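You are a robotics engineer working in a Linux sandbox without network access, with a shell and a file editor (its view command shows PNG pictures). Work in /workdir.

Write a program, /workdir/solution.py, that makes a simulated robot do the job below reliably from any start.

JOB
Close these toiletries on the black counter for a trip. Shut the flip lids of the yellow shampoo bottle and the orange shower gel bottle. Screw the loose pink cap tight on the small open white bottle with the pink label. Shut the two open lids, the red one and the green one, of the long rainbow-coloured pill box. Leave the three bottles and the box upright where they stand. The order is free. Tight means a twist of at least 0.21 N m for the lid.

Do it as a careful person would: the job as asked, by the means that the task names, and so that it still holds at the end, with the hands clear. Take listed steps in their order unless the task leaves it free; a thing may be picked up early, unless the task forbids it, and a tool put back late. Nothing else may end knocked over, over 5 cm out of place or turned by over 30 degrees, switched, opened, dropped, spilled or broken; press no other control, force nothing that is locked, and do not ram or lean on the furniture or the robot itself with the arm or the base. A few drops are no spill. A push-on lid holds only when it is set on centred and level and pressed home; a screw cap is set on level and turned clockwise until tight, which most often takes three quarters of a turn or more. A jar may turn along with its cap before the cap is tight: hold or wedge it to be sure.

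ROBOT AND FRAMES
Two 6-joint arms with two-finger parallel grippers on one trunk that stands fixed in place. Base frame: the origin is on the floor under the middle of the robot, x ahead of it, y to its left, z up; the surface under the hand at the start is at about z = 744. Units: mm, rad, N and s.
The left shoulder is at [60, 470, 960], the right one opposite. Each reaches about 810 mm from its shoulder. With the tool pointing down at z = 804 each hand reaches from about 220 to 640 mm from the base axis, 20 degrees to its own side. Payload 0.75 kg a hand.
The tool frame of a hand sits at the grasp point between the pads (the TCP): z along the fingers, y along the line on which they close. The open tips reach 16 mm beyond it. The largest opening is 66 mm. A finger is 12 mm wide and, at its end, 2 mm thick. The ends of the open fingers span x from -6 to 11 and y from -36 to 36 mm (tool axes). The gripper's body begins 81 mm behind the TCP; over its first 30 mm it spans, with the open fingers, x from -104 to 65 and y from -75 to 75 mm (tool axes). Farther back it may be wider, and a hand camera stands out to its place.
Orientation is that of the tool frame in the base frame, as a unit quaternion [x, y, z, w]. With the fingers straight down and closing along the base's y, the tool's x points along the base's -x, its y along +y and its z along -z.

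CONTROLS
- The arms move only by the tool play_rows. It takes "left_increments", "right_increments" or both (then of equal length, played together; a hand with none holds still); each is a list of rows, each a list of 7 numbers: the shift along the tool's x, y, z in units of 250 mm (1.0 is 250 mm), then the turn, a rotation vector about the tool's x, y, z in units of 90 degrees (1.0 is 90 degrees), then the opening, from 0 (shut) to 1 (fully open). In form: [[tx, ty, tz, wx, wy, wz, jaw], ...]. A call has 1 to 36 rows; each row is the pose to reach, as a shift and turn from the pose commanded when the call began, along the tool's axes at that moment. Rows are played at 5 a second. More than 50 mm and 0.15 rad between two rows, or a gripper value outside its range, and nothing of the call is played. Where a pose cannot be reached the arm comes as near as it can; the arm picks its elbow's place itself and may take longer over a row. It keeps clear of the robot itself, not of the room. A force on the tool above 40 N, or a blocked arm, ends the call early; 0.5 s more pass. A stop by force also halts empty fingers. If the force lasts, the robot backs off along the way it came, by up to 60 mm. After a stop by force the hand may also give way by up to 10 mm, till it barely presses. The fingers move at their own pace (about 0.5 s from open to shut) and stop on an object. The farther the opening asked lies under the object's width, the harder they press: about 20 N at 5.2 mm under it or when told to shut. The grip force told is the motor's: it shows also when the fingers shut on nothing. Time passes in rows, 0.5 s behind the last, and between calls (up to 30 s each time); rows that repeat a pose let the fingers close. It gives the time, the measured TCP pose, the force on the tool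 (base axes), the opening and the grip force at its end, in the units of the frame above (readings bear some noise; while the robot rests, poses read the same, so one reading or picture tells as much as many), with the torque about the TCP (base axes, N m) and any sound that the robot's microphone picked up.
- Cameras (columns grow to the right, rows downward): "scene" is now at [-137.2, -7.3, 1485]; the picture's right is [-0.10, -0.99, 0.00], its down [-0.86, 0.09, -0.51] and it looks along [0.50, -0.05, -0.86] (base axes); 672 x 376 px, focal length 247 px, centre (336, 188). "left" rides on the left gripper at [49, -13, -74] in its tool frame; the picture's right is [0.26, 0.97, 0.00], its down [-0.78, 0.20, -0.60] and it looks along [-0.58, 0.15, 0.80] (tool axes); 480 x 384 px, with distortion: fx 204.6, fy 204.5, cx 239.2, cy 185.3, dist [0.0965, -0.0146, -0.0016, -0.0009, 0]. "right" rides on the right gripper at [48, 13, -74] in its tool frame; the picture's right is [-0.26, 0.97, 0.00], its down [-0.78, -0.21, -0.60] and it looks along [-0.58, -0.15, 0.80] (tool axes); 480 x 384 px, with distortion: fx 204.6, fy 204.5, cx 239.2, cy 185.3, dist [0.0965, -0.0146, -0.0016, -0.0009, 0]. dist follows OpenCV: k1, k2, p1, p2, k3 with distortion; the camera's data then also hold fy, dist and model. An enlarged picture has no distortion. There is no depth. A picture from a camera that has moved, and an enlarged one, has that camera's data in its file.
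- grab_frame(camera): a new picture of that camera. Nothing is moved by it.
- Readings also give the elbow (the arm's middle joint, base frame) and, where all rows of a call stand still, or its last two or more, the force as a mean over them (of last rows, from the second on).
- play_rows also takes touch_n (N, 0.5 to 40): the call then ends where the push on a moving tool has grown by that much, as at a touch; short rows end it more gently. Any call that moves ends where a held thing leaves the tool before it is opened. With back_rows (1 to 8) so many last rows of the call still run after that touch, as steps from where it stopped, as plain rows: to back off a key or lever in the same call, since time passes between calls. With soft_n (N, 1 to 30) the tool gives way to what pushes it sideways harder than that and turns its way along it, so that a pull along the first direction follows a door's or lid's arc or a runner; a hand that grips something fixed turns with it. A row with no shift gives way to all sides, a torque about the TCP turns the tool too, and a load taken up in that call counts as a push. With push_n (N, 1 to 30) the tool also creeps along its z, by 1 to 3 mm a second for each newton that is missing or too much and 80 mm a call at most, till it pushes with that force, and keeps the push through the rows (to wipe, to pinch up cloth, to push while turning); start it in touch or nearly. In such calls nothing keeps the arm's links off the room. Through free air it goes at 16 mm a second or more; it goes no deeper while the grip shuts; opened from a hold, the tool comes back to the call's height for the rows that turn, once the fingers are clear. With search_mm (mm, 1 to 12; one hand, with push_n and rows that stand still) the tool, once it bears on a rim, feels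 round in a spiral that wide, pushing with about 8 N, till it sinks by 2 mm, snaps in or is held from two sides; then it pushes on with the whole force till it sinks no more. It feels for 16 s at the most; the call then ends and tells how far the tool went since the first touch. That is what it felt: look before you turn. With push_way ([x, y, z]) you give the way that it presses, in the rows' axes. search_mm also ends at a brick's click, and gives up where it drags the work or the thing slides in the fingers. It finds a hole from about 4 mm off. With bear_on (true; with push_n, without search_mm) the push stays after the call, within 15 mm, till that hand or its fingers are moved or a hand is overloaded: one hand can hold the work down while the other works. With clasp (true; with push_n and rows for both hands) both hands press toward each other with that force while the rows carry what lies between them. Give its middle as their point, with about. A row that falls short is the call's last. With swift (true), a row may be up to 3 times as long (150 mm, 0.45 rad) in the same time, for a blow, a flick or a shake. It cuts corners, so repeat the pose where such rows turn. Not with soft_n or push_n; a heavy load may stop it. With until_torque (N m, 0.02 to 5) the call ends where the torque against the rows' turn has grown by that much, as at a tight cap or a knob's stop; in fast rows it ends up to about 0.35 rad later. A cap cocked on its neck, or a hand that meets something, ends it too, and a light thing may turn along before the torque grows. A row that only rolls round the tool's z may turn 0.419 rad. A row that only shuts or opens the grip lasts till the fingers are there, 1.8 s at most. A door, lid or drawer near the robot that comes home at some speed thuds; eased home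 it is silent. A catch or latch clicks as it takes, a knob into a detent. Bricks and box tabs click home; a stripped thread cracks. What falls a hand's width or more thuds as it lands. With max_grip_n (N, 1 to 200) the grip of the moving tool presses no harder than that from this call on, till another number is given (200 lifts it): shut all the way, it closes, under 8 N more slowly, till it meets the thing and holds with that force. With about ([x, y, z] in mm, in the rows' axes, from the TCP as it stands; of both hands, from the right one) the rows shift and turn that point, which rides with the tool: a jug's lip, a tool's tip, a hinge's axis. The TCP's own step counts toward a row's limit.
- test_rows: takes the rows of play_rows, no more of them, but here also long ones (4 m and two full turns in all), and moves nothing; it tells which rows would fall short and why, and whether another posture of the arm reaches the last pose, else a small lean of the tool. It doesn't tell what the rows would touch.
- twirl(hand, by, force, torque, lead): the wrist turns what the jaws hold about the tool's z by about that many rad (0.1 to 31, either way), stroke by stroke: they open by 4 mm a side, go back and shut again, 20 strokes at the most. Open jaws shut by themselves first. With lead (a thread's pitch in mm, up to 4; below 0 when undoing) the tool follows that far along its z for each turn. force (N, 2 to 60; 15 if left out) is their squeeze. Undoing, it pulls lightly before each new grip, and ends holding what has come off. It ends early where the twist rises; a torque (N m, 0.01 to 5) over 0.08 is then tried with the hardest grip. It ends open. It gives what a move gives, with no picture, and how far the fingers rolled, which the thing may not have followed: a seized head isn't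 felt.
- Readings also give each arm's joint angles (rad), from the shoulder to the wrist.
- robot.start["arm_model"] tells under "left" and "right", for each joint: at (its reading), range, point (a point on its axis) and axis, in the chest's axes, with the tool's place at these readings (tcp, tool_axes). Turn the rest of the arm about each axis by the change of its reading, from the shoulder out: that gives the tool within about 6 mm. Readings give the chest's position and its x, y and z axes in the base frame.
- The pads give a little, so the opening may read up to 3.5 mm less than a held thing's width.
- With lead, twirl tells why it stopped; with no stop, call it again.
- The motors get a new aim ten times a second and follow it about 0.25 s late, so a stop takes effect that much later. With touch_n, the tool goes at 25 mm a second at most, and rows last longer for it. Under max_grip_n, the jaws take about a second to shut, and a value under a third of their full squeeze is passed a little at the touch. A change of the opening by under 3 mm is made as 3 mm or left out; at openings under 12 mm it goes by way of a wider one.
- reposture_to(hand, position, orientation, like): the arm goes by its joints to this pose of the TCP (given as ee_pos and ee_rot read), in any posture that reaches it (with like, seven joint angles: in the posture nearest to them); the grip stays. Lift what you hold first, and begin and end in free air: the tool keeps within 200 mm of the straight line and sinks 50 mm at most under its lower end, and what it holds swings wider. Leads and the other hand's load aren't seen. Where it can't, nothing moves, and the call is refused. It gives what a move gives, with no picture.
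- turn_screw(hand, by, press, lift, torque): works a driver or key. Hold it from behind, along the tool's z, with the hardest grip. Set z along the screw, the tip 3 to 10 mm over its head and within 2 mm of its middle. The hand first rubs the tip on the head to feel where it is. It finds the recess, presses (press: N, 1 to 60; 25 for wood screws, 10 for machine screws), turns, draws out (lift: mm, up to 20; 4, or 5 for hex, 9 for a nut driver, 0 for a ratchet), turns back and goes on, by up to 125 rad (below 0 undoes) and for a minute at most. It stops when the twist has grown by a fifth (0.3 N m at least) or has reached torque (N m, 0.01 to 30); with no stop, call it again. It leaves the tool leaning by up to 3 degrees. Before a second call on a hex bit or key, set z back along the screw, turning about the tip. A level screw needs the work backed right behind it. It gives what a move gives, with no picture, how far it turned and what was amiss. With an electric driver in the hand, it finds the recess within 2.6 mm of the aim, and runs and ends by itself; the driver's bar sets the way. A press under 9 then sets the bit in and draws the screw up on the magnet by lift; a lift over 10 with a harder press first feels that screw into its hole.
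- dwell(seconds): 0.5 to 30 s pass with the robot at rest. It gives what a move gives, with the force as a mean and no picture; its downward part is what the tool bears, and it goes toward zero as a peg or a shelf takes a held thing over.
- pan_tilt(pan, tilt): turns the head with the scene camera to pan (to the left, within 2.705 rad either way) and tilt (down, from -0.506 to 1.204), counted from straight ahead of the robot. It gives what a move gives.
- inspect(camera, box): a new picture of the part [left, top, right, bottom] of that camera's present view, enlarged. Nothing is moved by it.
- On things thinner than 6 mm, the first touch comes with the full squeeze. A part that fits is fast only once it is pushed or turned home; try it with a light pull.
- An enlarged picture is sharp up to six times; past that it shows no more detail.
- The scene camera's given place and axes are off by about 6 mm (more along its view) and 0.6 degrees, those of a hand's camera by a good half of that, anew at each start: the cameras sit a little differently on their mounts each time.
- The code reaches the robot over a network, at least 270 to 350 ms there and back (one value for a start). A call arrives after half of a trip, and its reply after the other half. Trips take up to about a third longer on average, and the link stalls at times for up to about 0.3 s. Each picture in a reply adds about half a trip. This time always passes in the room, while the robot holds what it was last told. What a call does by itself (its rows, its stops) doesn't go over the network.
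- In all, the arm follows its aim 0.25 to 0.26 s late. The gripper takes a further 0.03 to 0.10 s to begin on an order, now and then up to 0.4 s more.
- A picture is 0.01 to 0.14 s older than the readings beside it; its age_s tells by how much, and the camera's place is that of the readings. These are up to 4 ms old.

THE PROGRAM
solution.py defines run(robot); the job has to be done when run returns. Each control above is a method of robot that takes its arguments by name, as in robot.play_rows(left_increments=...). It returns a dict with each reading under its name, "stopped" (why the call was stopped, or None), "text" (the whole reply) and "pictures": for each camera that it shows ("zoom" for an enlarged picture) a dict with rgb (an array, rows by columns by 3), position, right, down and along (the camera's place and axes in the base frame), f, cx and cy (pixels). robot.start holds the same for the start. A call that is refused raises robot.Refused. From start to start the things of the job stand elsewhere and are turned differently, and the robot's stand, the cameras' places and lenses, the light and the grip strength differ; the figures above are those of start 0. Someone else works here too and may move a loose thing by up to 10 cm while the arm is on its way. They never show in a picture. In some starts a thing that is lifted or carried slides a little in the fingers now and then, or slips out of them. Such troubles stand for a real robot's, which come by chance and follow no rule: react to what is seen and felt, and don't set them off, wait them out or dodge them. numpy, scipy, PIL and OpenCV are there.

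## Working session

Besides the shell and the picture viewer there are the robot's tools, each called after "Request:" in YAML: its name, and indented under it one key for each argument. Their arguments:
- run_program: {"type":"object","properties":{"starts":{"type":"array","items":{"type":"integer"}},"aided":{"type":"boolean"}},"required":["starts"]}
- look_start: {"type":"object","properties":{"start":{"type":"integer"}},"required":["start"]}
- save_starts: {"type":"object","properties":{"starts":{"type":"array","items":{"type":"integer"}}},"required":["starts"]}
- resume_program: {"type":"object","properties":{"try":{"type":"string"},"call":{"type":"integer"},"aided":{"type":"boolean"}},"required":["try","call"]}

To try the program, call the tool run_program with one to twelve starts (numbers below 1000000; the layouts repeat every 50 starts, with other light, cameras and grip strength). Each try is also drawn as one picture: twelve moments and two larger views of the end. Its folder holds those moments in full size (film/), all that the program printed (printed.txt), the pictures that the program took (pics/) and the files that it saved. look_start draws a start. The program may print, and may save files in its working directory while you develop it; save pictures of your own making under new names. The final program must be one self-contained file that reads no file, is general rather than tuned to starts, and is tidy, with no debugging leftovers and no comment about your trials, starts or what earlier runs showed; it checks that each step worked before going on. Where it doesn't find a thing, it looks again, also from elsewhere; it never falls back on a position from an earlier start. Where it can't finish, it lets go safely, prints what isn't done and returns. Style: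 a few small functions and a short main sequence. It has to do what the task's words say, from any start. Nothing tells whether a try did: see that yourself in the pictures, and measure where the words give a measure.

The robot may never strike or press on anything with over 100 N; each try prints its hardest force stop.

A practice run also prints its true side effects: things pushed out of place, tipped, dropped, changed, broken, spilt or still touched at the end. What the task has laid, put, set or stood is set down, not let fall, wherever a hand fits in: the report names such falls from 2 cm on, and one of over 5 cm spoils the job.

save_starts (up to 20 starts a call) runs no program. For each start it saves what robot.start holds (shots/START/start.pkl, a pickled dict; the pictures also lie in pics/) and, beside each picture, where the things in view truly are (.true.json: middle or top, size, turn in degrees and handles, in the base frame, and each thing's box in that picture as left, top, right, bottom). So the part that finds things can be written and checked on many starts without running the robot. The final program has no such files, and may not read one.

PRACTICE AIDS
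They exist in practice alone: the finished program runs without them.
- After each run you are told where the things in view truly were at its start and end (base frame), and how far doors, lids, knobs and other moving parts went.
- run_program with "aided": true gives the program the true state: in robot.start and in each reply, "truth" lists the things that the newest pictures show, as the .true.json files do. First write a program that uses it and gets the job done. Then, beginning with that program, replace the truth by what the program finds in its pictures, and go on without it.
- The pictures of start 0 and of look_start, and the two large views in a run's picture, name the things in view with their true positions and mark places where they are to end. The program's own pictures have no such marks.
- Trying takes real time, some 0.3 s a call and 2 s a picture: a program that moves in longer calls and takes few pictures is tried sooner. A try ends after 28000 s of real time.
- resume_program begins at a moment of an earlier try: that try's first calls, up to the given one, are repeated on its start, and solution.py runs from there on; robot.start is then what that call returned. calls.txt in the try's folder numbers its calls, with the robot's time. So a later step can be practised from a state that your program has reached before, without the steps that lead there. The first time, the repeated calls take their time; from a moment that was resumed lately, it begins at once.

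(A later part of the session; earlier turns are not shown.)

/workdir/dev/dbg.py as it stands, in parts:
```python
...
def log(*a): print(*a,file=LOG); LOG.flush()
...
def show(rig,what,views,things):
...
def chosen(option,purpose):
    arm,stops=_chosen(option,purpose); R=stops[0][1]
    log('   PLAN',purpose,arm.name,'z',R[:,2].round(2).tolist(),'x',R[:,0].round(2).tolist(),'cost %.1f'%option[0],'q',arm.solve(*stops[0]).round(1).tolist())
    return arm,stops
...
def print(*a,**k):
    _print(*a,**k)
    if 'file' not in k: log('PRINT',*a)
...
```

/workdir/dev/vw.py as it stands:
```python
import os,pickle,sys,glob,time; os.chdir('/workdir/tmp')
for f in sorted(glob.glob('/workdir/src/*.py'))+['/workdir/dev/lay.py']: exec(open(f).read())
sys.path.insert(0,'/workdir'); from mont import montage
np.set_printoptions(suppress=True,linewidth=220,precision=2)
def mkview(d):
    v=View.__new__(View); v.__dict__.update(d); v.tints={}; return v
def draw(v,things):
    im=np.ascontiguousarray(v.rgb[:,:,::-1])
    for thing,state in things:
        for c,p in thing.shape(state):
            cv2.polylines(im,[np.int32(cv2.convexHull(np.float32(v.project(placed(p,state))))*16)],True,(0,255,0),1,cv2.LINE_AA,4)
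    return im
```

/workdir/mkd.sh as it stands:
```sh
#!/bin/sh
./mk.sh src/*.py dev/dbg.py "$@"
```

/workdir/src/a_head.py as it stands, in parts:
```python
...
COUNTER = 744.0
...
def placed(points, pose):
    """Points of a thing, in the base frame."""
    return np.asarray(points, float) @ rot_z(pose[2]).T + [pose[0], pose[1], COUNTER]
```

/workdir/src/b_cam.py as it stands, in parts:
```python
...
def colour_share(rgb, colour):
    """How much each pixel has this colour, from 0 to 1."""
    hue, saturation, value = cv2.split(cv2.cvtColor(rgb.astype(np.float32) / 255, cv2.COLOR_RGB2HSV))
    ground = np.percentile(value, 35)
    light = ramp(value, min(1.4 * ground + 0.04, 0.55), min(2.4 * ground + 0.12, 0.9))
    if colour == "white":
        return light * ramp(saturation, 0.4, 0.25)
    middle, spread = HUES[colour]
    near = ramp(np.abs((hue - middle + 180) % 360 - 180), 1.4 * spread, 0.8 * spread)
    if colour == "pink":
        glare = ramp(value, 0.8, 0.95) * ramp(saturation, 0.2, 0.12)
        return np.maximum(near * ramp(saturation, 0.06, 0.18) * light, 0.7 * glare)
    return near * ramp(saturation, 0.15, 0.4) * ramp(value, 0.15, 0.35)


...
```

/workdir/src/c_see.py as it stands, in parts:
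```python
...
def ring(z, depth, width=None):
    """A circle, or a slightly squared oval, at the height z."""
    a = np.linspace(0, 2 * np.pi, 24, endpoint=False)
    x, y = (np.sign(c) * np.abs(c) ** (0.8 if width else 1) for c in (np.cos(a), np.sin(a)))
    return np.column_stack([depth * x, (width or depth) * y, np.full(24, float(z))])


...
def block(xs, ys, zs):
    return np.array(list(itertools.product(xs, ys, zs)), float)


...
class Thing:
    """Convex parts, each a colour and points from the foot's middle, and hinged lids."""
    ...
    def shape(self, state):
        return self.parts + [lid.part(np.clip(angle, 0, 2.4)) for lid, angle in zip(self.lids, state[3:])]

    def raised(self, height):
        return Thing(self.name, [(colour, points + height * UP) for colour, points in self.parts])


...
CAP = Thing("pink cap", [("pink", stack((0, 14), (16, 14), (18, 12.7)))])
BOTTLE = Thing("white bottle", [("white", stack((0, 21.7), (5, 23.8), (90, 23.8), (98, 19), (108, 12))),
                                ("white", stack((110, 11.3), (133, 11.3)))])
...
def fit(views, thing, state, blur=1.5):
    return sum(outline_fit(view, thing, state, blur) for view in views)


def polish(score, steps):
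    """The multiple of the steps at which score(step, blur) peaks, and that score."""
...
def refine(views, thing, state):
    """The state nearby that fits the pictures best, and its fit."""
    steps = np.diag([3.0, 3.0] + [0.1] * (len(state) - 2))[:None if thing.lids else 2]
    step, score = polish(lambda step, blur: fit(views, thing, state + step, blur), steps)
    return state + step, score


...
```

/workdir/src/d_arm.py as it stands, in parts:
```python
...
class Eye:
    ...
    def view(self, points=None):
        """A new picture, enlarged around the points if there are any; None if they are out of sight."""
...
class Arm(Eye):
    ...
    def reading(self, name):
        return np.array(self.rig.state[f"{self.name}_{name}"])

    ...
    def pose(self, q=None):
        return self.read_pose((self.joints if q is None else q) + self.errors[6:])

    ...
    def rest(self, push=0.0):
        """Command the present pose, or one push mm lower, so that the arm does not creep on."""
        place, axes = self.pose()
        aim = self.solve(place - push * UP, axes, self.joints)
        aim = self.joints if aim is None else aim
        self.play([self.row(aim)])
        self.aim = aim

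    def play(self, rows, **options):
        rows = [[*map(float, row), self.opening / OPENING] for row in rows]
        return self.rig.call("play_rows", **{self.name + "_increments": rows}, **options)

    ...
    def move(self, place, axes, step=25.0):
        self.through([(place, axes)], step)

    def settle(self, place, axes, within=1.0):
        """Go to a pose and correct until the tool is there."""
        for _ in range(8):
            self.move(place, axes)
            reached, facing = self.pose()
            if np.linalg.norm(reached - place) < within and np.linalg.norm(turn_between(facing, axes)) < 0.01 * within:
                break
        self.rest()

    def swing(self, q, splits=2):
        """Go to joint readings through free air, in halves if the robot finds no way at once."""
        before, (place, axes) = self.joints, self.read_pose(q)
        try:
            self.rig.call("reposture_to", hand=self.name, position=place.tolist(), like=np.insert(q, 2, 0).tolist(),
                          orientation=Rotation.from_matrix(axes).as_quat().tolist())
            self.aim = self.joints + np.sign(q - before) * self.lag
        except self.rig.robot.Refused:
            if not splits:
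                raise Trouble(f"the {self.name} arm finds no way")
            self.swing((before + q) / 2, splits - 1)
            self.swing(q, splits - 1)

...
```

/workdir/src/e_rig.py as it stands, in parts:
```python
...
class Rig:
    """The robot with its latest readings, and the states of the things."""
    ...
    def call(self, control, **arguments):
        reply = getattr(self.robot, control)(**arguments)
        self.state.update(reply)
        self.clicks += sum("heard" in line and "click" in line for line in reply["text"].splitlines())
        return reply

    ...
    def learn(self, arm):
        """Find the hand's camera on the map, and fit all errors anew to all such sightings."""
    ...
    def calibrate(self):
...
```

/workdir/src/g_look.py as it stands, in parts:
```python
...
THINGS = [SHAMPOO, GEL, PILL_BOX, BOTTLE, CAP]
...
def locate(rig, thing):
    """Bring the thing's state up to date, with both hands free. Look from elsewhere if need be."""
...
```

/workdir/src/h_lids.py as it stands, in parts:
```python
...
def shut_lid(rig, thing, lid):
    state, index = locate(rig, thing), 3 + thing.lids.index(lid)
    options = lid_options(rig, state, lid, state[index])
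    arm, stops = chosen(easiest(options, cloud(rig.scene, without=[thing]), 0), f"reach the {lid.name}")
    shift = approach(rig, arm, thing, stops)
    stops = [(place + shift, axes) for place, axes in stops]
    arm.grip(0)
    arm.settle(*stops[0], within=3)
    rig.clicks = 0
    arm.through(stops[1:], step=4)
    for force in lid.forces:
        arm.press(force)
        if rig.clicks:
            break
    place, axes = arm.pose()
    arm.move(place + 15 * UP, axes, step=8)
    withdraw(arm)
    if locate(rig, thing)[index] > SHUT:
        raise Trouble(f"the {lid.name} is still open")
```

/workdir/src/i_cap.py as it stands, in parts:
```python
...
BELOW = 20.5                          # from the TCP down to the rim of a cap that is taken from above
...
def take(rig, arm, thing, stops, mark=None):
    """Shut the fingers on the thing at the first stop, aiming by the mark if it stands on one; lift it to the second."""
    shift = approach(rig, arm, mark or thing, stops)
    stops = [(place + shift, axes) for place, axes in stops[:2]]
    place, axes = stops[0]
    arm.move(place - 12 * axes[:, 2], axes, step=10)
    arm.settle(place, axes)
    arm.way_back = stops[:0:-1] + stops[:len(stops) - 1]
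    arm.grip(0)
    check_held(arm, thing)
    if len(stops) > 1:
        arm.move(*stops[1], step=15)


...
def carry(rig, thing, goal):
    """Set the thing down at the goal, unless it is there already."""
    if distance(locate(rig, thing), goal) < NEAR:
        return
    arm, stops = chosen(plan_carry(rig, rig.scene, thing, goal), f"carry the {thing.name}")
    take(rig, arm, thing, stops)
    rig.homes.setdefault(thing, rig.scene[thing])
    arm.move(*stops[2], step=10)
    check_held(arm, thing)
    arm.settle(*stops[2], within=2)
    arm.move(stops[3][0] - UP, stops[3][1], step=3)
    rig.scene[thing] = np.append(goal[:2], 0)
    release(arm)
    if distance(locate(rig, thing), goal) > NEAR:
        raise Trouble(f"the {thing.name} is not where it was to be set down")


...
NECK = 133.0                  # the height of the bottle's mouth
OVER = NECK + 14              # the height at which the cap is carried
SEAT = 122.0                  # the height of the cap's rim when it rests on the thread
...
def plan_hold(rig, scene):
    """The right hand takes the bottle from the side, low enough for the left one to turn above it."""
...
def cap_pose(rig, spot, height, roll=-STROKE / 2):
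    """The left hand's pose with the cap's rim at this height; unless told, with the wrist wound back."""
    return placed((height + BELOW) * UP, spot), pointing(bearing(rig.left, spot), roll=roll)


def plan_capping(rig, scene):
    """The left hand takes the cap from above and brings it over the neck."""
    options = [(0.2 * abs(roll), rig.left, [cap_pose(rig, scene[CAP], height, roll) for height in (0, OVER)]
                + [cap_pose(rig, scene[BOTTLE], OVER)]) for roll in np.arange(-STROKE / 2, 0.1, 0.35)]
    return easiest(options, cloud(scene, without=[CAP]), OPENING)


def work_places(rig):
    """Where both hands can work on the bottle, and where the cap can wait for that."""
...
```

```bash
cd /workdir; grep -hE "SURVEY|TWIST|PRINT|heard|PLAN" runs/021_start50/log.txt | sed -E 's/\[[^]]*\] +tilt.*(q6 [-0-9.]+)/\1/' | cut -c1-170; echo; awk '/PLAN hold/{f=1} /PRINT/{f=0} f' runs/021_start53/log.txt | grep -vE "play_1 .*err" | sed -E 's/ g [0-9.]+//; s/\{.until_torque.: 0.12\}//' | cut -c1-150 | sed -n '18,100p'
```

```text
   SURVEY {}
   SURVEY {'shampoo': 1.69, 'shower': 1.84, 'pill': 1.74, 'white': 1.34, 'pink': 1.66}
   PLAN reach the shampoo lid left z [0.22, -0.11, -0.97] x [-0.87, 0.42, -0.25] cost 3.6 q [0.4, 0.1, 1.7, 0.0, 1.1, -0.1]
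#103 158.1 play_15 l [434.9 292.9 967.1] err [1.8 0.5 0.9] 0.4 tilt 14.4 F [16.6 -6.7  2. ] Mz 0.0 w 0.0 g 23.8 q6 -0.03  heard: click 
   SURVEY {'shampoo': 1.61, 'shower': 1.8, 'pill': 1.67, 'white': 1.35, 'pink': 1.72}
   PLAN reach the shower gel lid right z [0.19, 0.16, -0.97] x [-0.75, -0.62, -0.25] cost 4.1 q [0.6, 0.3, 1.5, 0.1, 1.1, -0.1]
#133 193.5 play_15 r [ 416.4 -175.4  948.3] err [-0.2 -1.4  2.2] 0.4 tilt 14.6 F [14.3  9.4  1.6] Mz 0.01 w 0.0 g 25.8 q6 -0.07  heard: click 
   SURVEY {'shampoo': 1.61, 'shower': 1.54, 'pill': 1.65, 'white': 1.34, 'pink': 1.7}
   PLAN reach the red pill box lid right z [0.0, 0.0, -1.0] x [-0.74, 0.68, 0.0] cost 3.1 q [0.9, 0.3, 2.0, 0.1, 0.8, 1.6]
   SURVEY {'shampoo': 1.54, 'shower': 1.57, 'pill': 1.68, 'white': 1.35, 'pink': 1.65}
   PLAN reach the green pill box lid right z [0.0, 0.0, -1.0] x [-0.18, -0.98, -0.0] cost 2.9 q [1.0, 0.4, 1.8, 0.1, 0.9, -0.4]
   SURVEY {'shampoo': 1.6, 'shower': 1.55, 'pill': 1.78, 'white': 1.35, 'pink': 1.68}
   PLAN carry the pink cap left z [0.0, -0.0, -1.0] x [-0.86, 0.52, -0.0] cost 1.5 q [0.9, 0.7, 1.6, -0.0, 0.9, 0.4]
   PLAN carry the white bottle left z [0.81, -0.25, -0.52] x [-0.5, 0.15, -0.85] cost 2.5 q [1.2, 0.9, 1.4, -1.5, 0.7, 2.0]
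   PLAN hold the white bottle right z [0.11, 0.99, -0.1] x [-0.01, -0.1, -1.0] cost 2.4 q [0.9, 1.1, 1.3, -0.7, -0.8, 0.4]
   PLAN take the pink cap left z [0.0, -0.0, -1.0] x [-0.91, 0.41, -0.0] cost 2.1 q [0.7, 0.4, 2.2, -0.0, 0.6, 0.3]
   TWIST 0.38 at 1.89
   SURVEY {'shampoo': 1.5, 'shower': 1.48, 'pill': 1.7, 'white': 1.27}
   PLAN carry the white bottle left z [0.81, -0.25, -0.52] x [-0.5, 0.15, -0.85] cost 2.5 q [1.1, 0.5, 2.2, 1.0, -0.8, -0.5]
PRINT Everything is shut.

#318 468.5 play_4 l [327.  279.  775.5] err [-0.8 -0.  -1. ] 0.1 tilt 0.0 F [ 1.2 -2.   6.1] Mz 0.01 w 65.5 q6 -0.04   
#324 475.0 play_1 l [329.1 279.3 765.3]  tilt 0.4 F [ 2.  -2.1 -2.8] Mz 0.04 w 65.5 q6 -0.05   
#325 476.5 play_2 l [329.1 278.6 766. ]  tilt 0.5 F [-3.6  1.8  0.1] Mz -0.08 w 26.2 q6 -0.05   
#326 479.3 play_10 l [329.6 278.7 912.8] err [ 1.8 -0.3  1.3] 1.0 tilt 1.0 F [-0.4 -1.1 -9.6] Mz -0.03 w 26.2 q6 -0.06   
#327 485.4 play_26 l [303.9 185.7 910. ] err [ 0.3  1.4 -1.5] 0.6 tilt 0.6 F [-7.4 10.8 -1.2] Mz -0.07 w 25.9 q6 2.72   
#328 486.4 play_1 l [303.8 185.8 910.6]  tilt 0.7 F [ 1.8 -3.2  0. ] Mz 0.01 w 25.9 q6 2.72   
   TRUTH lid [307.0, 183.0, 898.0, 55.0, 1] 
   learn left tcp shift [-0.2  0.1 -0.6] rms 0.31 0.6s
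    333 confirm white bottle [311.6 159.5]  [0.31, 0.42, 0.13]
    cap_near off [ 0.9 -1.1 -1. ]
    336 air pink cap [304.5 184.8]  [0.23, 0.6, 0.07]
#337 494.5 play_2 l [311.3 160.3 903.4] err [ 0.5 -0.2 -0.2] 0.4 tilt 0.2 F [-7.4 10.7 -0.1] Mz -0.08 w 25.9 q6 2.76   
#338 495.5 play_1 l [310.4 159.6 903.4]  tilt 0.1 F [-2.9  3.4 -3.1] Mz -0.02 w 25.9 q6 2.76   
#339 498.2 play_9 l [312.7 159.9 897.8] err [ 1.9 -0.7 11.3] 0.9 tilt 0.9 F [ 3.  -4.5 26.7] Mz 0.11 w 26.2 q6 2.75   
#340 499.2 play_1 l [313.1 159.3 897.8]  tilt 1.3 F [ 1.9 -0.7  7.5] Mz -0.01 w 26.2 q6 2.75   
#341 500.3 play_1 l [312.5 158.8 897.8]  tilt 1.3 F [-0.3  1.2  6.5] Mz -0.04 w 26.2 q6 2.75   
#342 501.9 play_4 l [310.  160.6 902.8] err [-1.7  1.1 -8.7] 0.3 tilt 0.3 F [-2.7  2.2 -7.3] Mz -0.01 w 26.2 q6 2.75   
#343 503.2 play_2 l [303.2 183.9 907.7] err [-1.3  0.4 -3.8] 1.1 tilt 1.1 F [  8.2 -13.1  -1.5] Mz 0.08 w 26.2 q6 2.72   
#345 505.2 play_1 l [304.2 184.7 911.9]  tilt 0.2 F [ 0.3 -2.4 -0.4] Mz 0.03 w 26.2 q6 2.72   
   TRUTH polish remover bottle [316.0, 157.0, 811.0, 129.0, 1] 
   TRUTH lid [308.0, 182.0, 900.0, 55.0, 1] 
   learn left tcp shift [-0.1  0.1  0. ] rms 0.25 0.6s
   TRUTH lid [308.0, 182.0, 901.0, 55.0, 1] 
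    350 confirm white bottle [312.7 158.8]  [0.28, 0.44, 0.02]
    cap_near off [ 0.3 -0.3 -3.7]
    353 air pink cap [304.5 184.4]  [0.07, 0.57, 0.21]
#354 513.5 play_2 l [314.8 158.1 907.7] err [ 2.4 -1.1  1.5] 0.4 tilt 0.3 F [-7.7 11.2 -1.7] Mz -0.02 w 26.2 q6 2.74   
#362 521.9 play_1 l [311.6 159.8 907.6]  tilt 0.1 F [-1.3  2.  -0.3] Mz 0.0 w 26.2 q6 2.75   
#363 524.8 play_10 l [314.1 157.4 898. ] err [ 1.8 -1.8  8.8] 1.1 tilt 1.1 F [ 0.  -1.4 20.7] Mz 0.15 w 26.2 q6 2.75   
#364 526.0 play_1 l [313.1 157.6 898. ]  tilt 0.8 F [-0.4  2.6  4.5] Mz 0.01 w 26.2 q6 2.75   
#365 527.0 play_1 l [313.1 157.6 898. ]  tilt 0.8 F [ 4.1 -2.7  7.2] Mz 0.05 w 26.2 q6 2.75   
#366 528.7 play_4 l [311.5 159.  903.8] err [-1.2  0.1 -7.7] 0.5 tilt 0.5 F [-0.5 -0.4 -9.5] Mz 0.01 w 26.2 q6 2.75   
#367 529.9 play_2 l [306.  183.8 911.8] err [0.5 1.  0.3] 0.2 tilt 0.1 F [  9.2 -12.9  -1.3] Mz 0.01 w 26.2 q6 2.72   
#368 531.0 play_1 l [305.3 184.9 911.1]  tilt 0.3 F [-2.3  4.  -3.7] Mz -0.01 w 26.2 q6 2.72   
   TRUTH lid [309.0, 182.0, 900.0, 55.0, 1] 
   learn left tcp shift [ 0.3 -0.3  0.5] rms 0.40 0.6s
   TRUTH lid [309.0, 182.0, 901.0, 55.0, 1] 
    373 confirm white bottle [313.7 159.1]  [0.29, 0.44, 0.01]
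    cap_near off [ 0.5 -0.3 -2.7]
    376 air pink cap [306.  184.4]  [0.14, 0.58, 0.24]
#377 538.9 play_2 l [311.9 160.1 905.3] err [-1.3  0.8  0.1] 0.5 tilt 0.2 F [-8.3 11.2 -2.4] Mz 0.0 w 26.2 q6 2.75   
#380 542.3 play_1 l [314.  160.8 905.3]  tilt 0.2 F [-2.1  2.8 -4.5] Mz -0.01 w 26.2 q6 2.74   
#381 545.0 play_9 l [315.5 158.4 898. ] err [ 2.2 -1.   9.7] 1.1 tilt 1.1 F [ 3.2 -1.9 22.7] Mz -0.05 w 26.2 q6 2.75   
#382 546.0 play_1 l [315.  158.4 897.4]  tilt 1.0 F [-0.1  0.9  3.6] Mz -0.04 w 25.9 q6 2.75   
#383 547.0 play_1 l [314.8 158.2 897.4]  tilt 1.0 F [ 6.  -5.6  9. ] Mz 0.0 w 25.9 q6 2.75   
#384 548.7 play_4 l [314.  160.1 904.4] err [ 0.3  1.  -7.1] 0.6 tilt 0.4 F [-0.6  0.8 -8.8] Mz -0.02 w 25.9 q6 2.76   
   PLAN hold the white bottle right z [0.02, 0.99, -0.1] x [-0.0, -0.1, -1.0] cost 1.2 q [1.1, 1.1, 1.3, -0.8, -0.8, 0.4]
#438 637.3 repos r [ 313.   107.7 1093.6]  tilt 83.1 F [ -9.9 -14.1  -1.2] Mz -0.4 w 65.8 q6 1.13   
    440 confirm white bottle [310.9 160. ]  [0.41, 0.43]
#441 641.4 play_11 r [308.  113.2 826.9] err [-1.9  2.9  3.9] 0.3 tilt 84.0 F [ -7.3 -11.3   8.8] Mz -0.05 w 65.8 q6 0.38   
   learn right not located
    446 confirm white bottle [310.7 159.9]  [0.36, 0.4, 0.02]
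#447 647.6 play_4 r [310.2 147.1 817.6] err [-0.3 -0.8 -1.6] 0.2 tilt 84.4 F [ -7.5 -14.    9.4] Mz 0.13 w 65.8 q6 0.42   
#454 655.2 play_1 r [311. 160. 819.]  tilt 84.5 F [ 5.8 11.2 -5.9] Mz 0.01 w 65.8 q6 0.44   
#455 657.3 play_2 r [311.2 160.  819.1]  tilt 84.5 F [ 1.4  0.5 -0.7] Mz 0.07 w 44.1 q6 0.44   
#456 658.3 play_1 r [311.2 160.  819.1]  tilt 84.5 F [-1.2 -3.4 -0.5] Mz 0.03 w 44.1 q6 0.44   
   PLAN take the pink cap left z [0.0, -0.0, -1.0] x [-0.79, 0.62, -0.0] cost 1.9 q [0.6, 0.4, 2.2, -0.0, 0.5, -0.1]
#457 660.5 repos l [ 324.7  283.2 1035.7]  tilt 0.7 F [-9.6  6.7 -6.3] Mz -0.03 w 66.1 q6 -0.06   
   TRUTH polish remover bottle [313.0, 159.0, 811.0, 130.0, 1] 
    460 confirm pink cap [326.  280.7]  [0.47, 0.69, 0.0]
#461 664.8 play_9 l [327.4 280.2 816. ] err [ 1.4 -0.5  1.5] 0.2 tilt 0.2 F [ 3.1 -0.6  5.8] Mz -0.04 w 66.1 q6 -0.04   
   TRUTH polish remover bottle [312.0, 159.0, 811.0, 130.0, 1] 
   learn left tcp shift [-0.4  0.3 -1.7] rms 0.61 0.8s
    466 confirm pink cap [327.  281.1]  [0.56, 0.82, 0.0]
#467 671.6 play_4 l [327.2 279.5 777. ] err [ 0.2 -1.6  0.5] 0.3 tilt 0.1 F [ 0.4 -2.2  6.6] Mz 0.02 w 66.1 q6 -0.05   
#474 679.1 play_1 l [326.8 280.5 765.4]  tilt 0.2 F [ 2.1 -2.3 -2.4] Mz -0.05 w 66.1 q6 -0.04   
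#475 680.6 play_2 l [326.9 280.6 765.5]  tilt 0.2 F [-3.2  2.3  0.7] Mz 0.02 w 26.2 q6 -0.04   
#476 683.4 play_10 l [327.  280.1 912.3] err [ 0.1 -1.   0.8] 0.8 tilt 0.7 F [ 0.1 -1.6 -9.5] Mz -0.06 w 25.9 q6 -0.06   
#477 689.5 play_26 l [304.9 184.9 909.7] err [ 1.3  1.  -1.8] 0.6 tilt 0.6 F [-7.5 10.6 -2.6] Mz -0.08 w 25.9 q6 2.73   
#478 690.5 play_1 l [303.8 185.6 909.8]  tilt 0.9 F [-1.9  2.9 -0.9] Mz 0.05 w 25.9 q6 2.73   
   TRUTH lid [307.0, 185.0, 898.0, 54.0, 1] 
   learn left tcp shift [ 0.3  0.1 -0.1] rms 0.41 0.7s
   TRUTH lid [307.0, 184.0, 898.0, 54.0, 1] 
    483 confirm white bottle [309.4 160.6]  [0.31, 0.4, 0.1]
    cap_near off [-0.8  1.5 -4.9]
    486 air pink cap [303.3 187.2]  [0.04, 0.53, 0.17]
#487 698.6 play_2 l [308.6 159.1 906.1] err [-1.6 -0.1 -1.3] 0.4 tilt 0.4 F [-8.1 11.8 -1.8] Mz -0.05 w 25.9 q6 2.76   
#491 702.8 play_1 l [312.  157.  908.6]  tilt 0.5 F [ 4.2 -5.4 -1.2] Mz -0.01 w 25.9 q6 2.75   
#492 705.6 play_10 l [313.3 156.7 898.1] err [ 3.1 -2.5  7.6] 1.4 tilt 1.4 F [ 5.3 -8.6 18.3] Mz 0.07 w 25.9 q6 2.75   
#493 706.7 play_1 l [312.4 157.8 898. ]  tilt 1.0 F [-0.5  0.6  1. ] Mz 0.03 w 25.9 q6 2.75   
#494 707.8 play_1 l [312.4 157.8 898. ]  tilt 1.0 F [-2.4  2.3  0.4] Mz 0.0 w 25.9 q6 2.75   
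#495 709.4 play_4 l [308.5 163.4 903.5] err [-0.8  2.8 -8. ] 1.0 tilt 1.0 F [-0.2  0.5 -8.5] Mz 0.04 w 25.9 q6 2.75   
#497 711.4 play_1 l [302.  185.1 913.3]  tilt 0.2 F [ 0.1 -0.9 -2. ] Mz -0.03 w 25.9 q6 2.73   
```

```bash
cd /workdir && ls runs/021_start53/*air*.jpg runs/021_start50/*air*.jpg | xargs -n1 basename | tr '\n' ' '; cat > dev/t6.py <<'EOF'
exec(open('/workdir/dev/vw.py').read())
ims=[]
for f in sys.argv[1:]:
    d=pickle.load(open(glob.glob('/workdir/runs/'+f)[0],'rb')); vs=[mkview(v) for v in d['views']]
    ims.append(np.hstack([np.pad(v.rgb[:,:,::-1],((0,384-v.rgb.shape[0]),(0,0),(0,0))) for v in vs[1:]]))
cv2.imwrite('/workdir/tmp/m.png',np.vstack([np.hstack(ims[i:i+2]) for i in range(0,len(ims),2)]))
EOF
rm -f tmp/m.png; a=$(ls runs/021_start50/p_*air* | sed -n 2p | cut -d_ -f3); python3 dev/t6.py 021_start53/p_333* 021_start53/p_336* 021_start50/p_$(printf %03d $((10#$a-3)))* 021_start50/p_$a* 020_start59/p_177* 020_start59/p_180*
```

```text
v_212_air_pink.jpg v_329_air_pink.jpg v_349_air_pink.jpg v_373_air_pink.jpg v_411_air_pink.jpg v_212_air_pink.jpg v_336_air_pink.jpg v_353_air_pink.jpg v_376_air_pink.jpg v_405_air_pink.jpg v_486_air_pink.jpg v_505_air_pink.jpg v_522_air_pink.jpg v_570_air_pink.jpg 
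```

View /workdir/tmp/m.png

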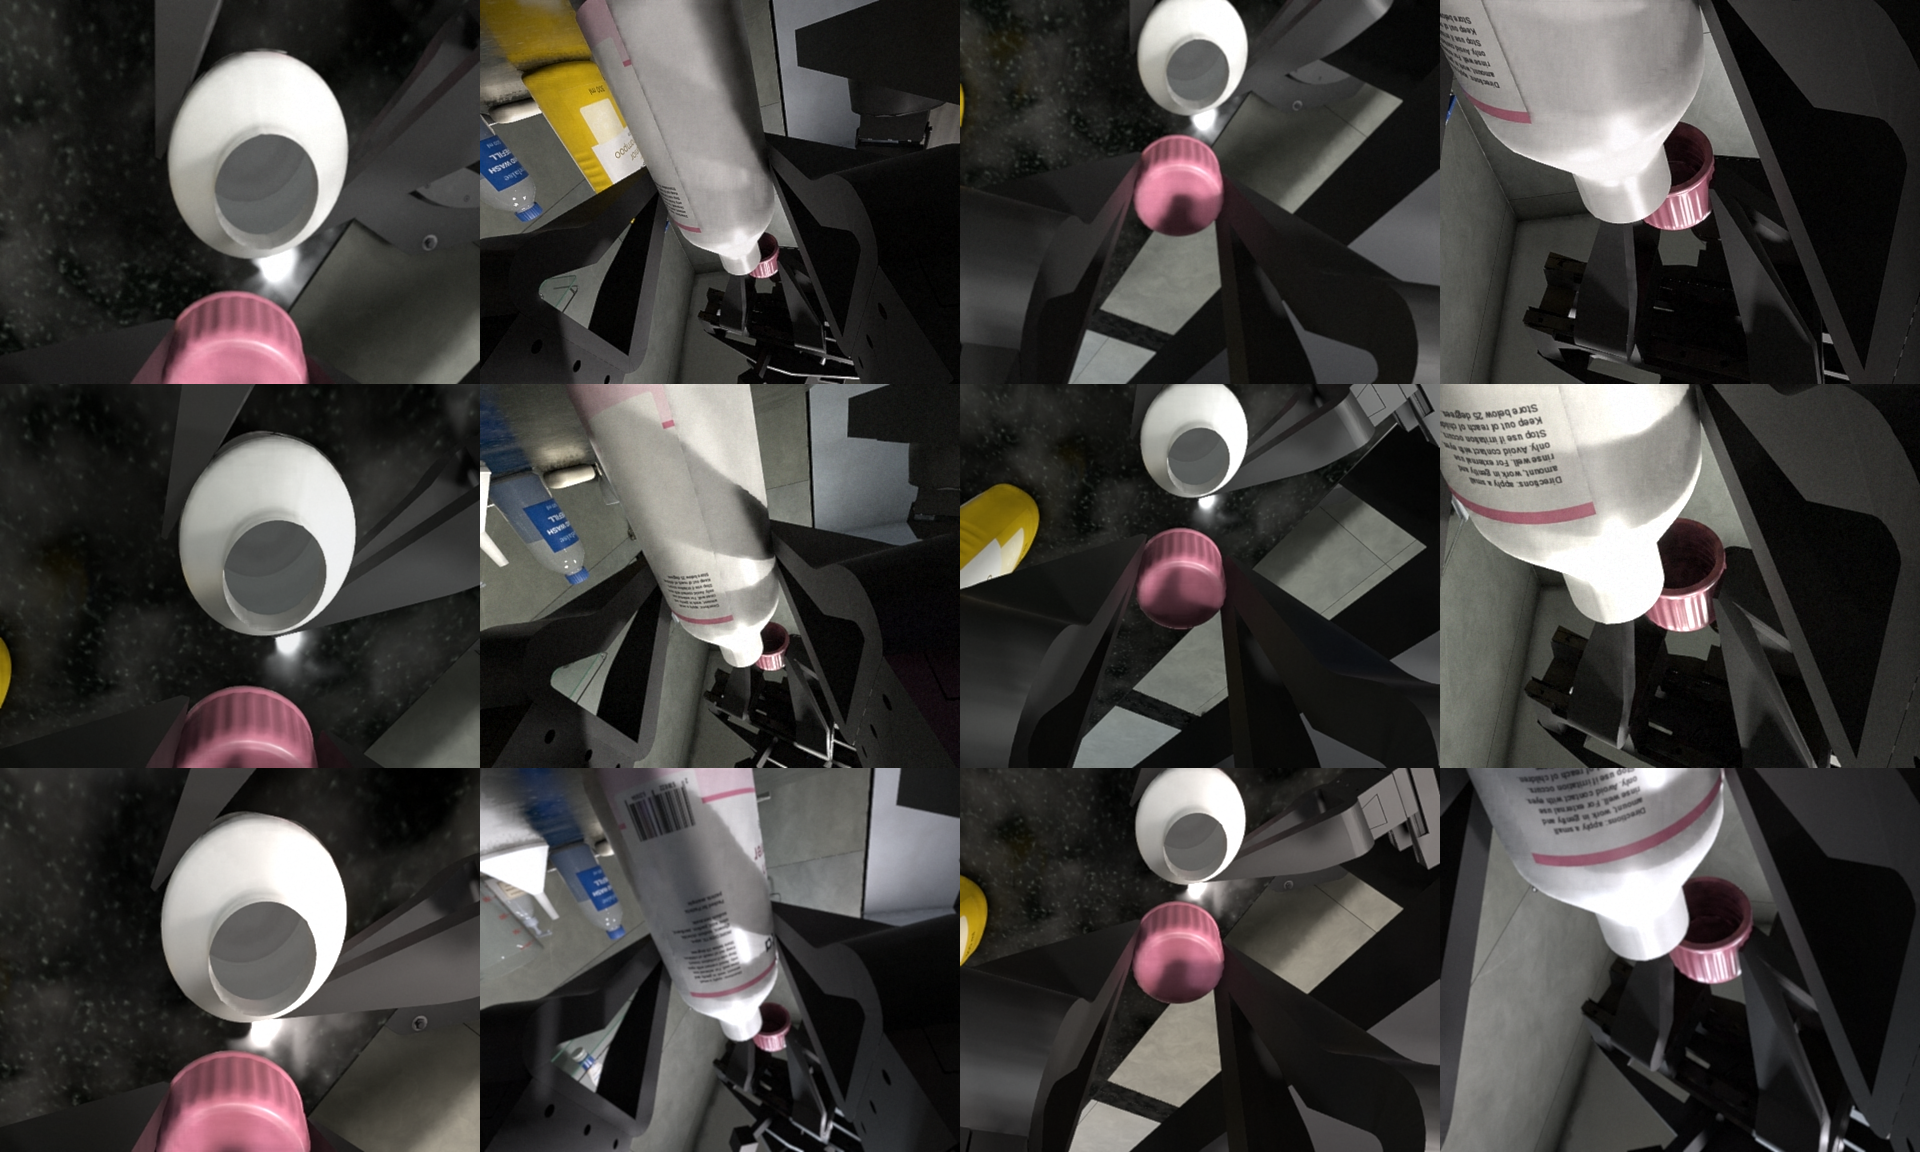

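```bash
cd /workdir && python3 - <<'EOF'
p='src/b_cam.py'; s=open(p).read()
s=s.replace('''    ground = np.percentile(value, 35)
''','''    if colour == "shade":
        return 1 - value
    ground = np.percentile(value, 35)
''')
open(p,'w').write(s)
EOF
cat > dev/t7.py <<'EOF'
exec(open('/workdir/dev/vw.py').read())
ims=[]
for run in sys.argv[1:]:
  for f in sorted(glob.glob('/workdir/runs/'+run+'/p_*air*')):
    n=int(os.path.basename(f)[2:5]); g=glob.glob('/workdir/runs/'+run+'/p_%03d_confirm*'%(n-3))
    if not g: continue
    d=pickle.load(open(f,'rb')); e=pickle.load(open(g[0],'rb')); v=mkview(d['views'][1]); w=mkview(e['views'][1]); p,R=d['left']; b=e['scene']['white bottle']
    def sc(s,blur):
        M=Thing('m',[('shade',ring(NECK,10.3+s[2]))]); return fit([w],M,(b[0]+s[0],b[1]+s[1],0),blur)
    m,ms=polish(sc,np.eye(3)); M=Thing('m',[('shade',ring(NECK,10.3+m[2]))])
    own=refine([w],BOTTLE,b)[0]-b
    rim=p+BELOW*R[:,2]
    def sc2(s,blur):
        x,y,z=rim+s; return fit([v],CAP.raised(z-COUNTER),(x,y,0),blur)
    c2,s2=polish(sc2,np.eye(3)[:2]); c3,s3=polish(sc2,np.eye(3))
    print(run[-2:],n,'mouth-b',m[:2],'r %.2f s %.2f'%(10.3+m[2],ms),'own-b',own[:2],'| cap2 tool',(c2@R)[:2],'%.2f'%s2,'cap3',c3@R,'%.2f'%s3,'aim-b',(m[:2]-c2[:2]-BELOW*R[:2,2]))
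    ims.append(np.hstack([draw(w,[(M,np.array([*(b[:2]+m[:2]),0]))])[20:330,100:380],draw(v,[(CAP.raised(rim[2]-COUNTER),np.array([*(rim+c2)[:2],0]))])[100:255,150:290].repeat(2,0).repeat(2,1)]))
cv2.imwrite('/workdir/tmp/m.png',np.vstack([np.hstack(ims[i:i+3]) for i in (0,3)]))
EOF
rm -f tmp/m.png; python3 dev/t7.py 020_start59 021_start50 021_start53; grep -E "play_(9|10) l.*F \[.* w 2[56].[0-9] .*q6 2.7" runs/021_start5[03]/log.txt | cut -c1-130
```

```text
59 180 mouth-b [ 1.98 -1.92] r 9.87 s 0.35 own-b [-0.    0.01] | cap2 tool [ 2.45 -0.33] 0.58 cap3 [1.44 0.16 2.53] 0.61 aim-b [0.96 0.24]
50 329 mouth-b [ 1.78 -1.8 ] r 9.54 s 0.31 own-b [-0.14  0.1 ] | cap2 tool [-1.29 -0.42] 0.50 cap3 [-1.5  -0.29  0.39] 0.50 aim-b [ 1.89 -3.15]
50 349 mouth-b [ 1.53 -2.19] r 9.79 s 0.35 own-b [-0.6   0.34] | cap2 tool [-1.47  0.16] 0.48 cap3 [-3.86  1.33  6.48] 0.49 aim-b [ 2.16 -3.51]
50 373 mouth-b [ 1.84 -2.36] r 9.68 s 0.34 own-b [-0.42  0.2 ] | cap2 tool [-1.54  0.18] 0.48 cap3 [-1.49  0.2  -0.1 ] 0.48 aim-b [ 2.6  -3.78]
53 336 mouth-b [ 1.99 -2.15] r 9.73 s 0.34 own-b [ 0.24 -0.22] | cap2 tool [ 2.05 -0.47] 0.58 cap3 [ 1.31 -0.23  1.71] 0.62 aim-b [ 1.04 -0.57]
53 353 mouth-b [ 2.21 -2.31] r 9.78 s 0.33 own-b [ 0.11 -0.2 ] | cap2 tool [ 1.8  -0.63] 0.60 cap3 [ 1.2  -0.4   1.35] 0.63 aim-b [ 1.06 -0.7 ]
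53 376 mouth-b [ 2.18 -2.3 ] r 9.79 s 0.36 own-b [ 0.17 -0.11] | cap2 tool [ 1.8  -0.55] 0.59 cap3 [ 1.13 -0.32  1.56] 0.63 aim-b [ 1.24 -0.75]
53 486 mouth-b [ 0.78 -2.25] r 9.55 s 0.30 own-b [ 0.24 -0.18] | cap2 tool [ 0.64 -0.37] 0.54 cap3 [-0.19 -0.12  1.89] 0.57 aim-b [ 0.31 -2.06]
53 505 mouth-b [ 0.72 -2.02] r 9.71 s 0.34 own-b [ 0.   -0.08] | cap2 tool [ 0.31 -0.36] 0.56 cap3 [-0.46 -0.13  1.74] 0.59 aim-b [ 0.31 -1.91]
53 522 mouth-b [ 0.9  -2.17] r 9.64 s 0.32 own-b [-0.5  -0.11] | cap2 tool [-0.28 -0.25] 0.56 cap3 [-1.01  0.03  1.68] 0.59 aim-b [ 0.68 -2.6 ]
runs/021_start50/log.txt:#335 485.6 play_9 l [374.2 140.4 896.3] err [ 3.9 -1.9 14.8] 1.5 tilt 1.5 F [ 5.8 -4.5 23.9] Mz 0.04 w 26
runs/021_start50/log.txt:#359 511.3 play_10 l [373.2 140.3 896.3] err [ 2.8 -1.3 14.7] 1.4 tilt 1.4 F [ 5.9 -6.6 27.7] Mz 0.01 w 2
runs/021_start50/log.txt:#383 536.5 play_9 l [371.9 141.  885.2] err [ 0.9 -0.4  4.8] 0.4 tilt 0.4 F [ 4.5 -4.  15.2] Mz 0.04 w 26
runs/021_start53/log.txt:#339 498.2 play_9 l [312.7 159.9 897.8] err [ 1.9 -0.7 11.3] 0.9 tilt 0.9 F [ 3.  -4.5 26.7] Mz 0.11 w 26
runs/021_start53/log.txt:#363 524.8 play_10 l [314.1 157.4 898. ] err [ 1.8 -1.8  8.8] 1.1 tilt 1.1 F [ 0.  -1.4 20.7] Mz 0.15 w 2
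runs/021_start53/log.txt:#381 545.0 play_9 l [315.5 158.4 898. ] err [ 2.2 -1.   9.7] 1.1 tilt 1.1 F [ 3.2 -1.9 22.7] Mz -0.05 w 2
runs/021_start53/log.txt:#492 705.6 play_10 l [313.3 156.7 898.1] err [ 3.1 -2.5  7.6] 1.4 tilt 1.4 F [ 5.3 -8.6 18.3] Mz 0.07 w 2
runs/021_start53/log.txt:#509 724.3 play_9 l [311.8 157.2 897.2] err [ 1.5 -2.   7.1] 1.0 tilt 1.0 F [ 2.6 -3.7 23.1] Mz 0.01 w 25
runs/021_start53/log.txt:#528 745.8 play_9 l [309.9 159.6 889.2] err [-0.6  0.4  0.2] 0.2 tilt 0.2 F [ 1.6 -1.6  6.2] Mz -0.03 w 2
```

View /workdir/tmp/m.png

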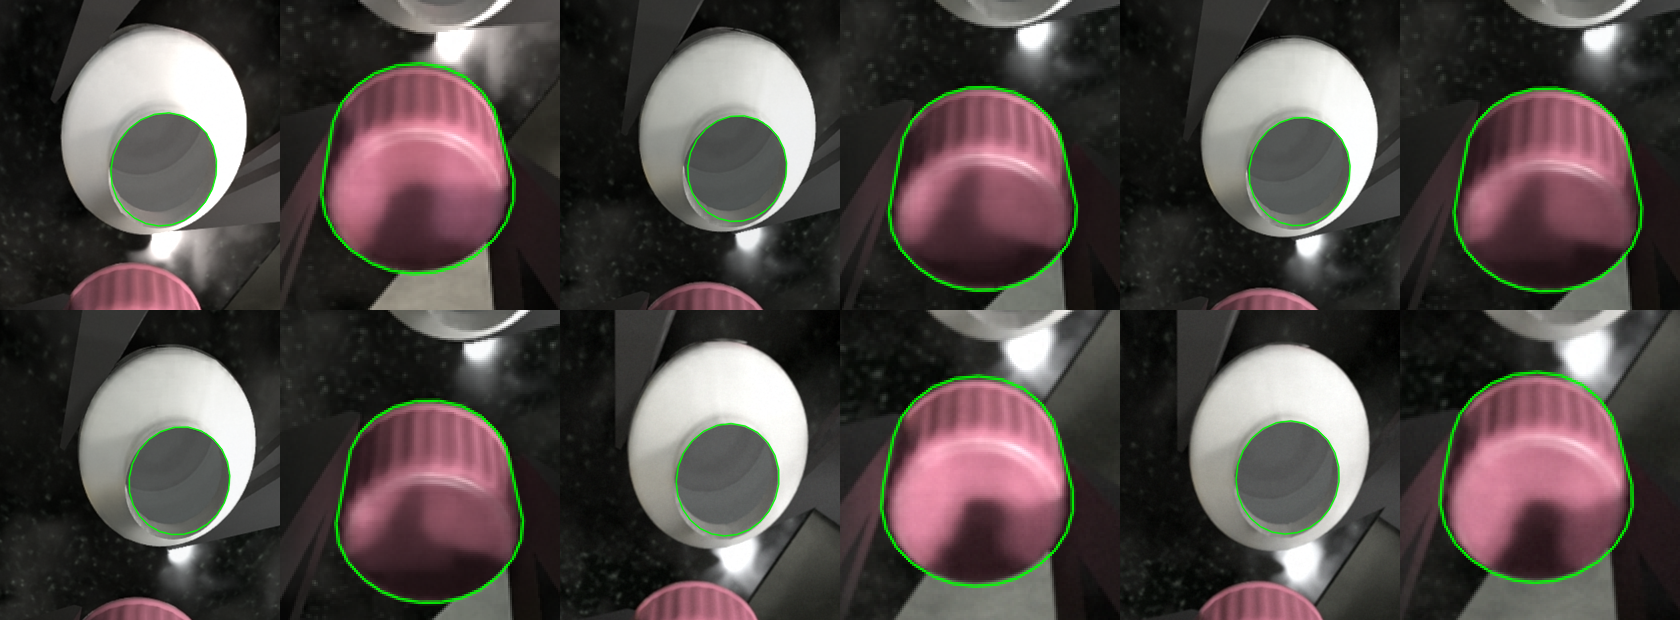

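```bash
cd /workdir && python3 - <<'EOF'
p='src/d_arm.py'; s=open(p).read()
old=s[s.index('    def settle('):s.index('    def swing(')]
new='''    def ease(self, place, axes):
        """Come in along the fingers in ever shorter moves, so that no joint turns back against its friction."""
        for gap in (18, 9, 4, 0):
            self.move(place - gap * axes[:, 2], axes, step=10)

'''
s=s.replace(old,new); open(p,'w').write(s)
p='src/i_cap.py'; s=open(p).read()
s=s.replace('''    place, axes = stops[0]
    arm.move(place - 12 * axes[:, 2], axes, step=10)
    arm.settle(place, axes)
''','''    arm.ease(*stops[0])
    arm.rest()
''')
s=s.replace('''    arm.settle(*stops[2], within=2)
''','')
s=s.replace("OVER = NECK + 14 ","OVER = NECK + 25 ")
open(p,'w').write(s)
p='src/h_lids.py'; s=open(p).read()
s=s.replace("arm.settle(*stops[0], within=3)","arm.move(*stops[0], step=12)")
open(p,'w').write(s)
EOF
cat > dev/e8.py <<'EOF'
def run(robot):
    rig=Rig(robot); rig.calibrate()
    for thing in THINGS: locate(rig,thing)
    spot,wait=work_places(rig); log('work',spot,wait)
    carry(rig,CAP,wait); carry(rig,BOTTLE,spot)
    holder,hold=chosen(plan_hold(rig,rig.scene),'hold'); arm,stops=chosen(plan_capping(rig,rig.scene),'cap')
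    take(rig,holder,BOTTLE,hold); holder.rest(3)
    take(rig,arm,CAP,stops); b=rig.scene[BOTTLE]
    over,axes=cap_pose(rig,b,OVER); arm.move(over,axes)
    def look():
        arm.move(over-41*axes[:,0]+13*axes[:,1],axes); arm.rest(); rig.call('dwell',seconds=1)
        p,R=arm.pose(); vs=[arm.view(placed(block((-25,25),(-25,25),[NECK]),b)),arm.view(p+block((-22,22),(-22,22),(-25,0)))]
        M=Thing('m',[('shade',ring(NECK,9.6))]); m=refine(vs[:1],M,b); o=refine(vs[:1],BOTTLE,b)
        rim=p+BELOW*R[:,2]; C=CAP.raised(rim[2]-COUNTER); c=refine(vs[1:],C,rim*[1,1,0])
        show(rig,'top',vs,[[(k,placed(q,m[0])) for k,q in M.parts],[(k,placed(q,c[0])) for k,q in C.parts]])
        log('LOOK mouth',m[0][:2],'%.2f body'%m[1],o[0][:2],'%.2f cap-tcp'%o[1],c[0][:2]-p[:2],'%.2f aim'%c[1],m[0][:2]-c[0][:2]+p[:2],'holder',holder.pose()[0])
        return np.append(m[0][:2]-c[0][:2]+p[:2],0)
    look(); rig.learn(arm)
    for d in [(1,0),(0,1),(-1,0),(0,-1)]:
        aim=look()
        for r in (0,1,2,3,4):
            at=aim+[d[0]*r,d[1]*r,0]
            arm.move(*cap_pose(rig,at,OVER)); arm.ease(cap_pose(rig,at,NECK+1)[0],axes); p1=arm.pose()[0]
            arm.move(cap_pose(rig,at,NECK-5)[0],axes,step=1.5); p2=arm.pose()[0]; blocked=p2[2]-COUNTER-BELOW>NECK-2.5
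            log('TRY',np.multiply(d,r),'at',p1[:2]-aim[:2],'then',p2-aim-[0,0,COUNTER+BELOW+NECK],arm.reading('force'),'BLOCKED' if blocked else 'in','holder',holder.pose()[0])
            if blocked and d[0]+d[1]<0:
                t=rig.state['clock']; r_=arm.play(np.zeros((4,6)),push_n=4,search_mm=4); p3=arm.pose()[0]
                log('SEARCH',p3-aim-[0,0,COUNTER+BELOW+NECK],'%.1fs'%(rig.state['clock']-t),r_['text'].strip().split('\n')[-1][:200]); rig.head.view()
            for _ in range(2): arm.move(arm.pose()[0]*[1,1,0]+[0,0,over[2]],axes,step=6)
            if blocked: break
    look()
EOF
./mkd.sh dev/e8.py
```

```text
(no output)
```

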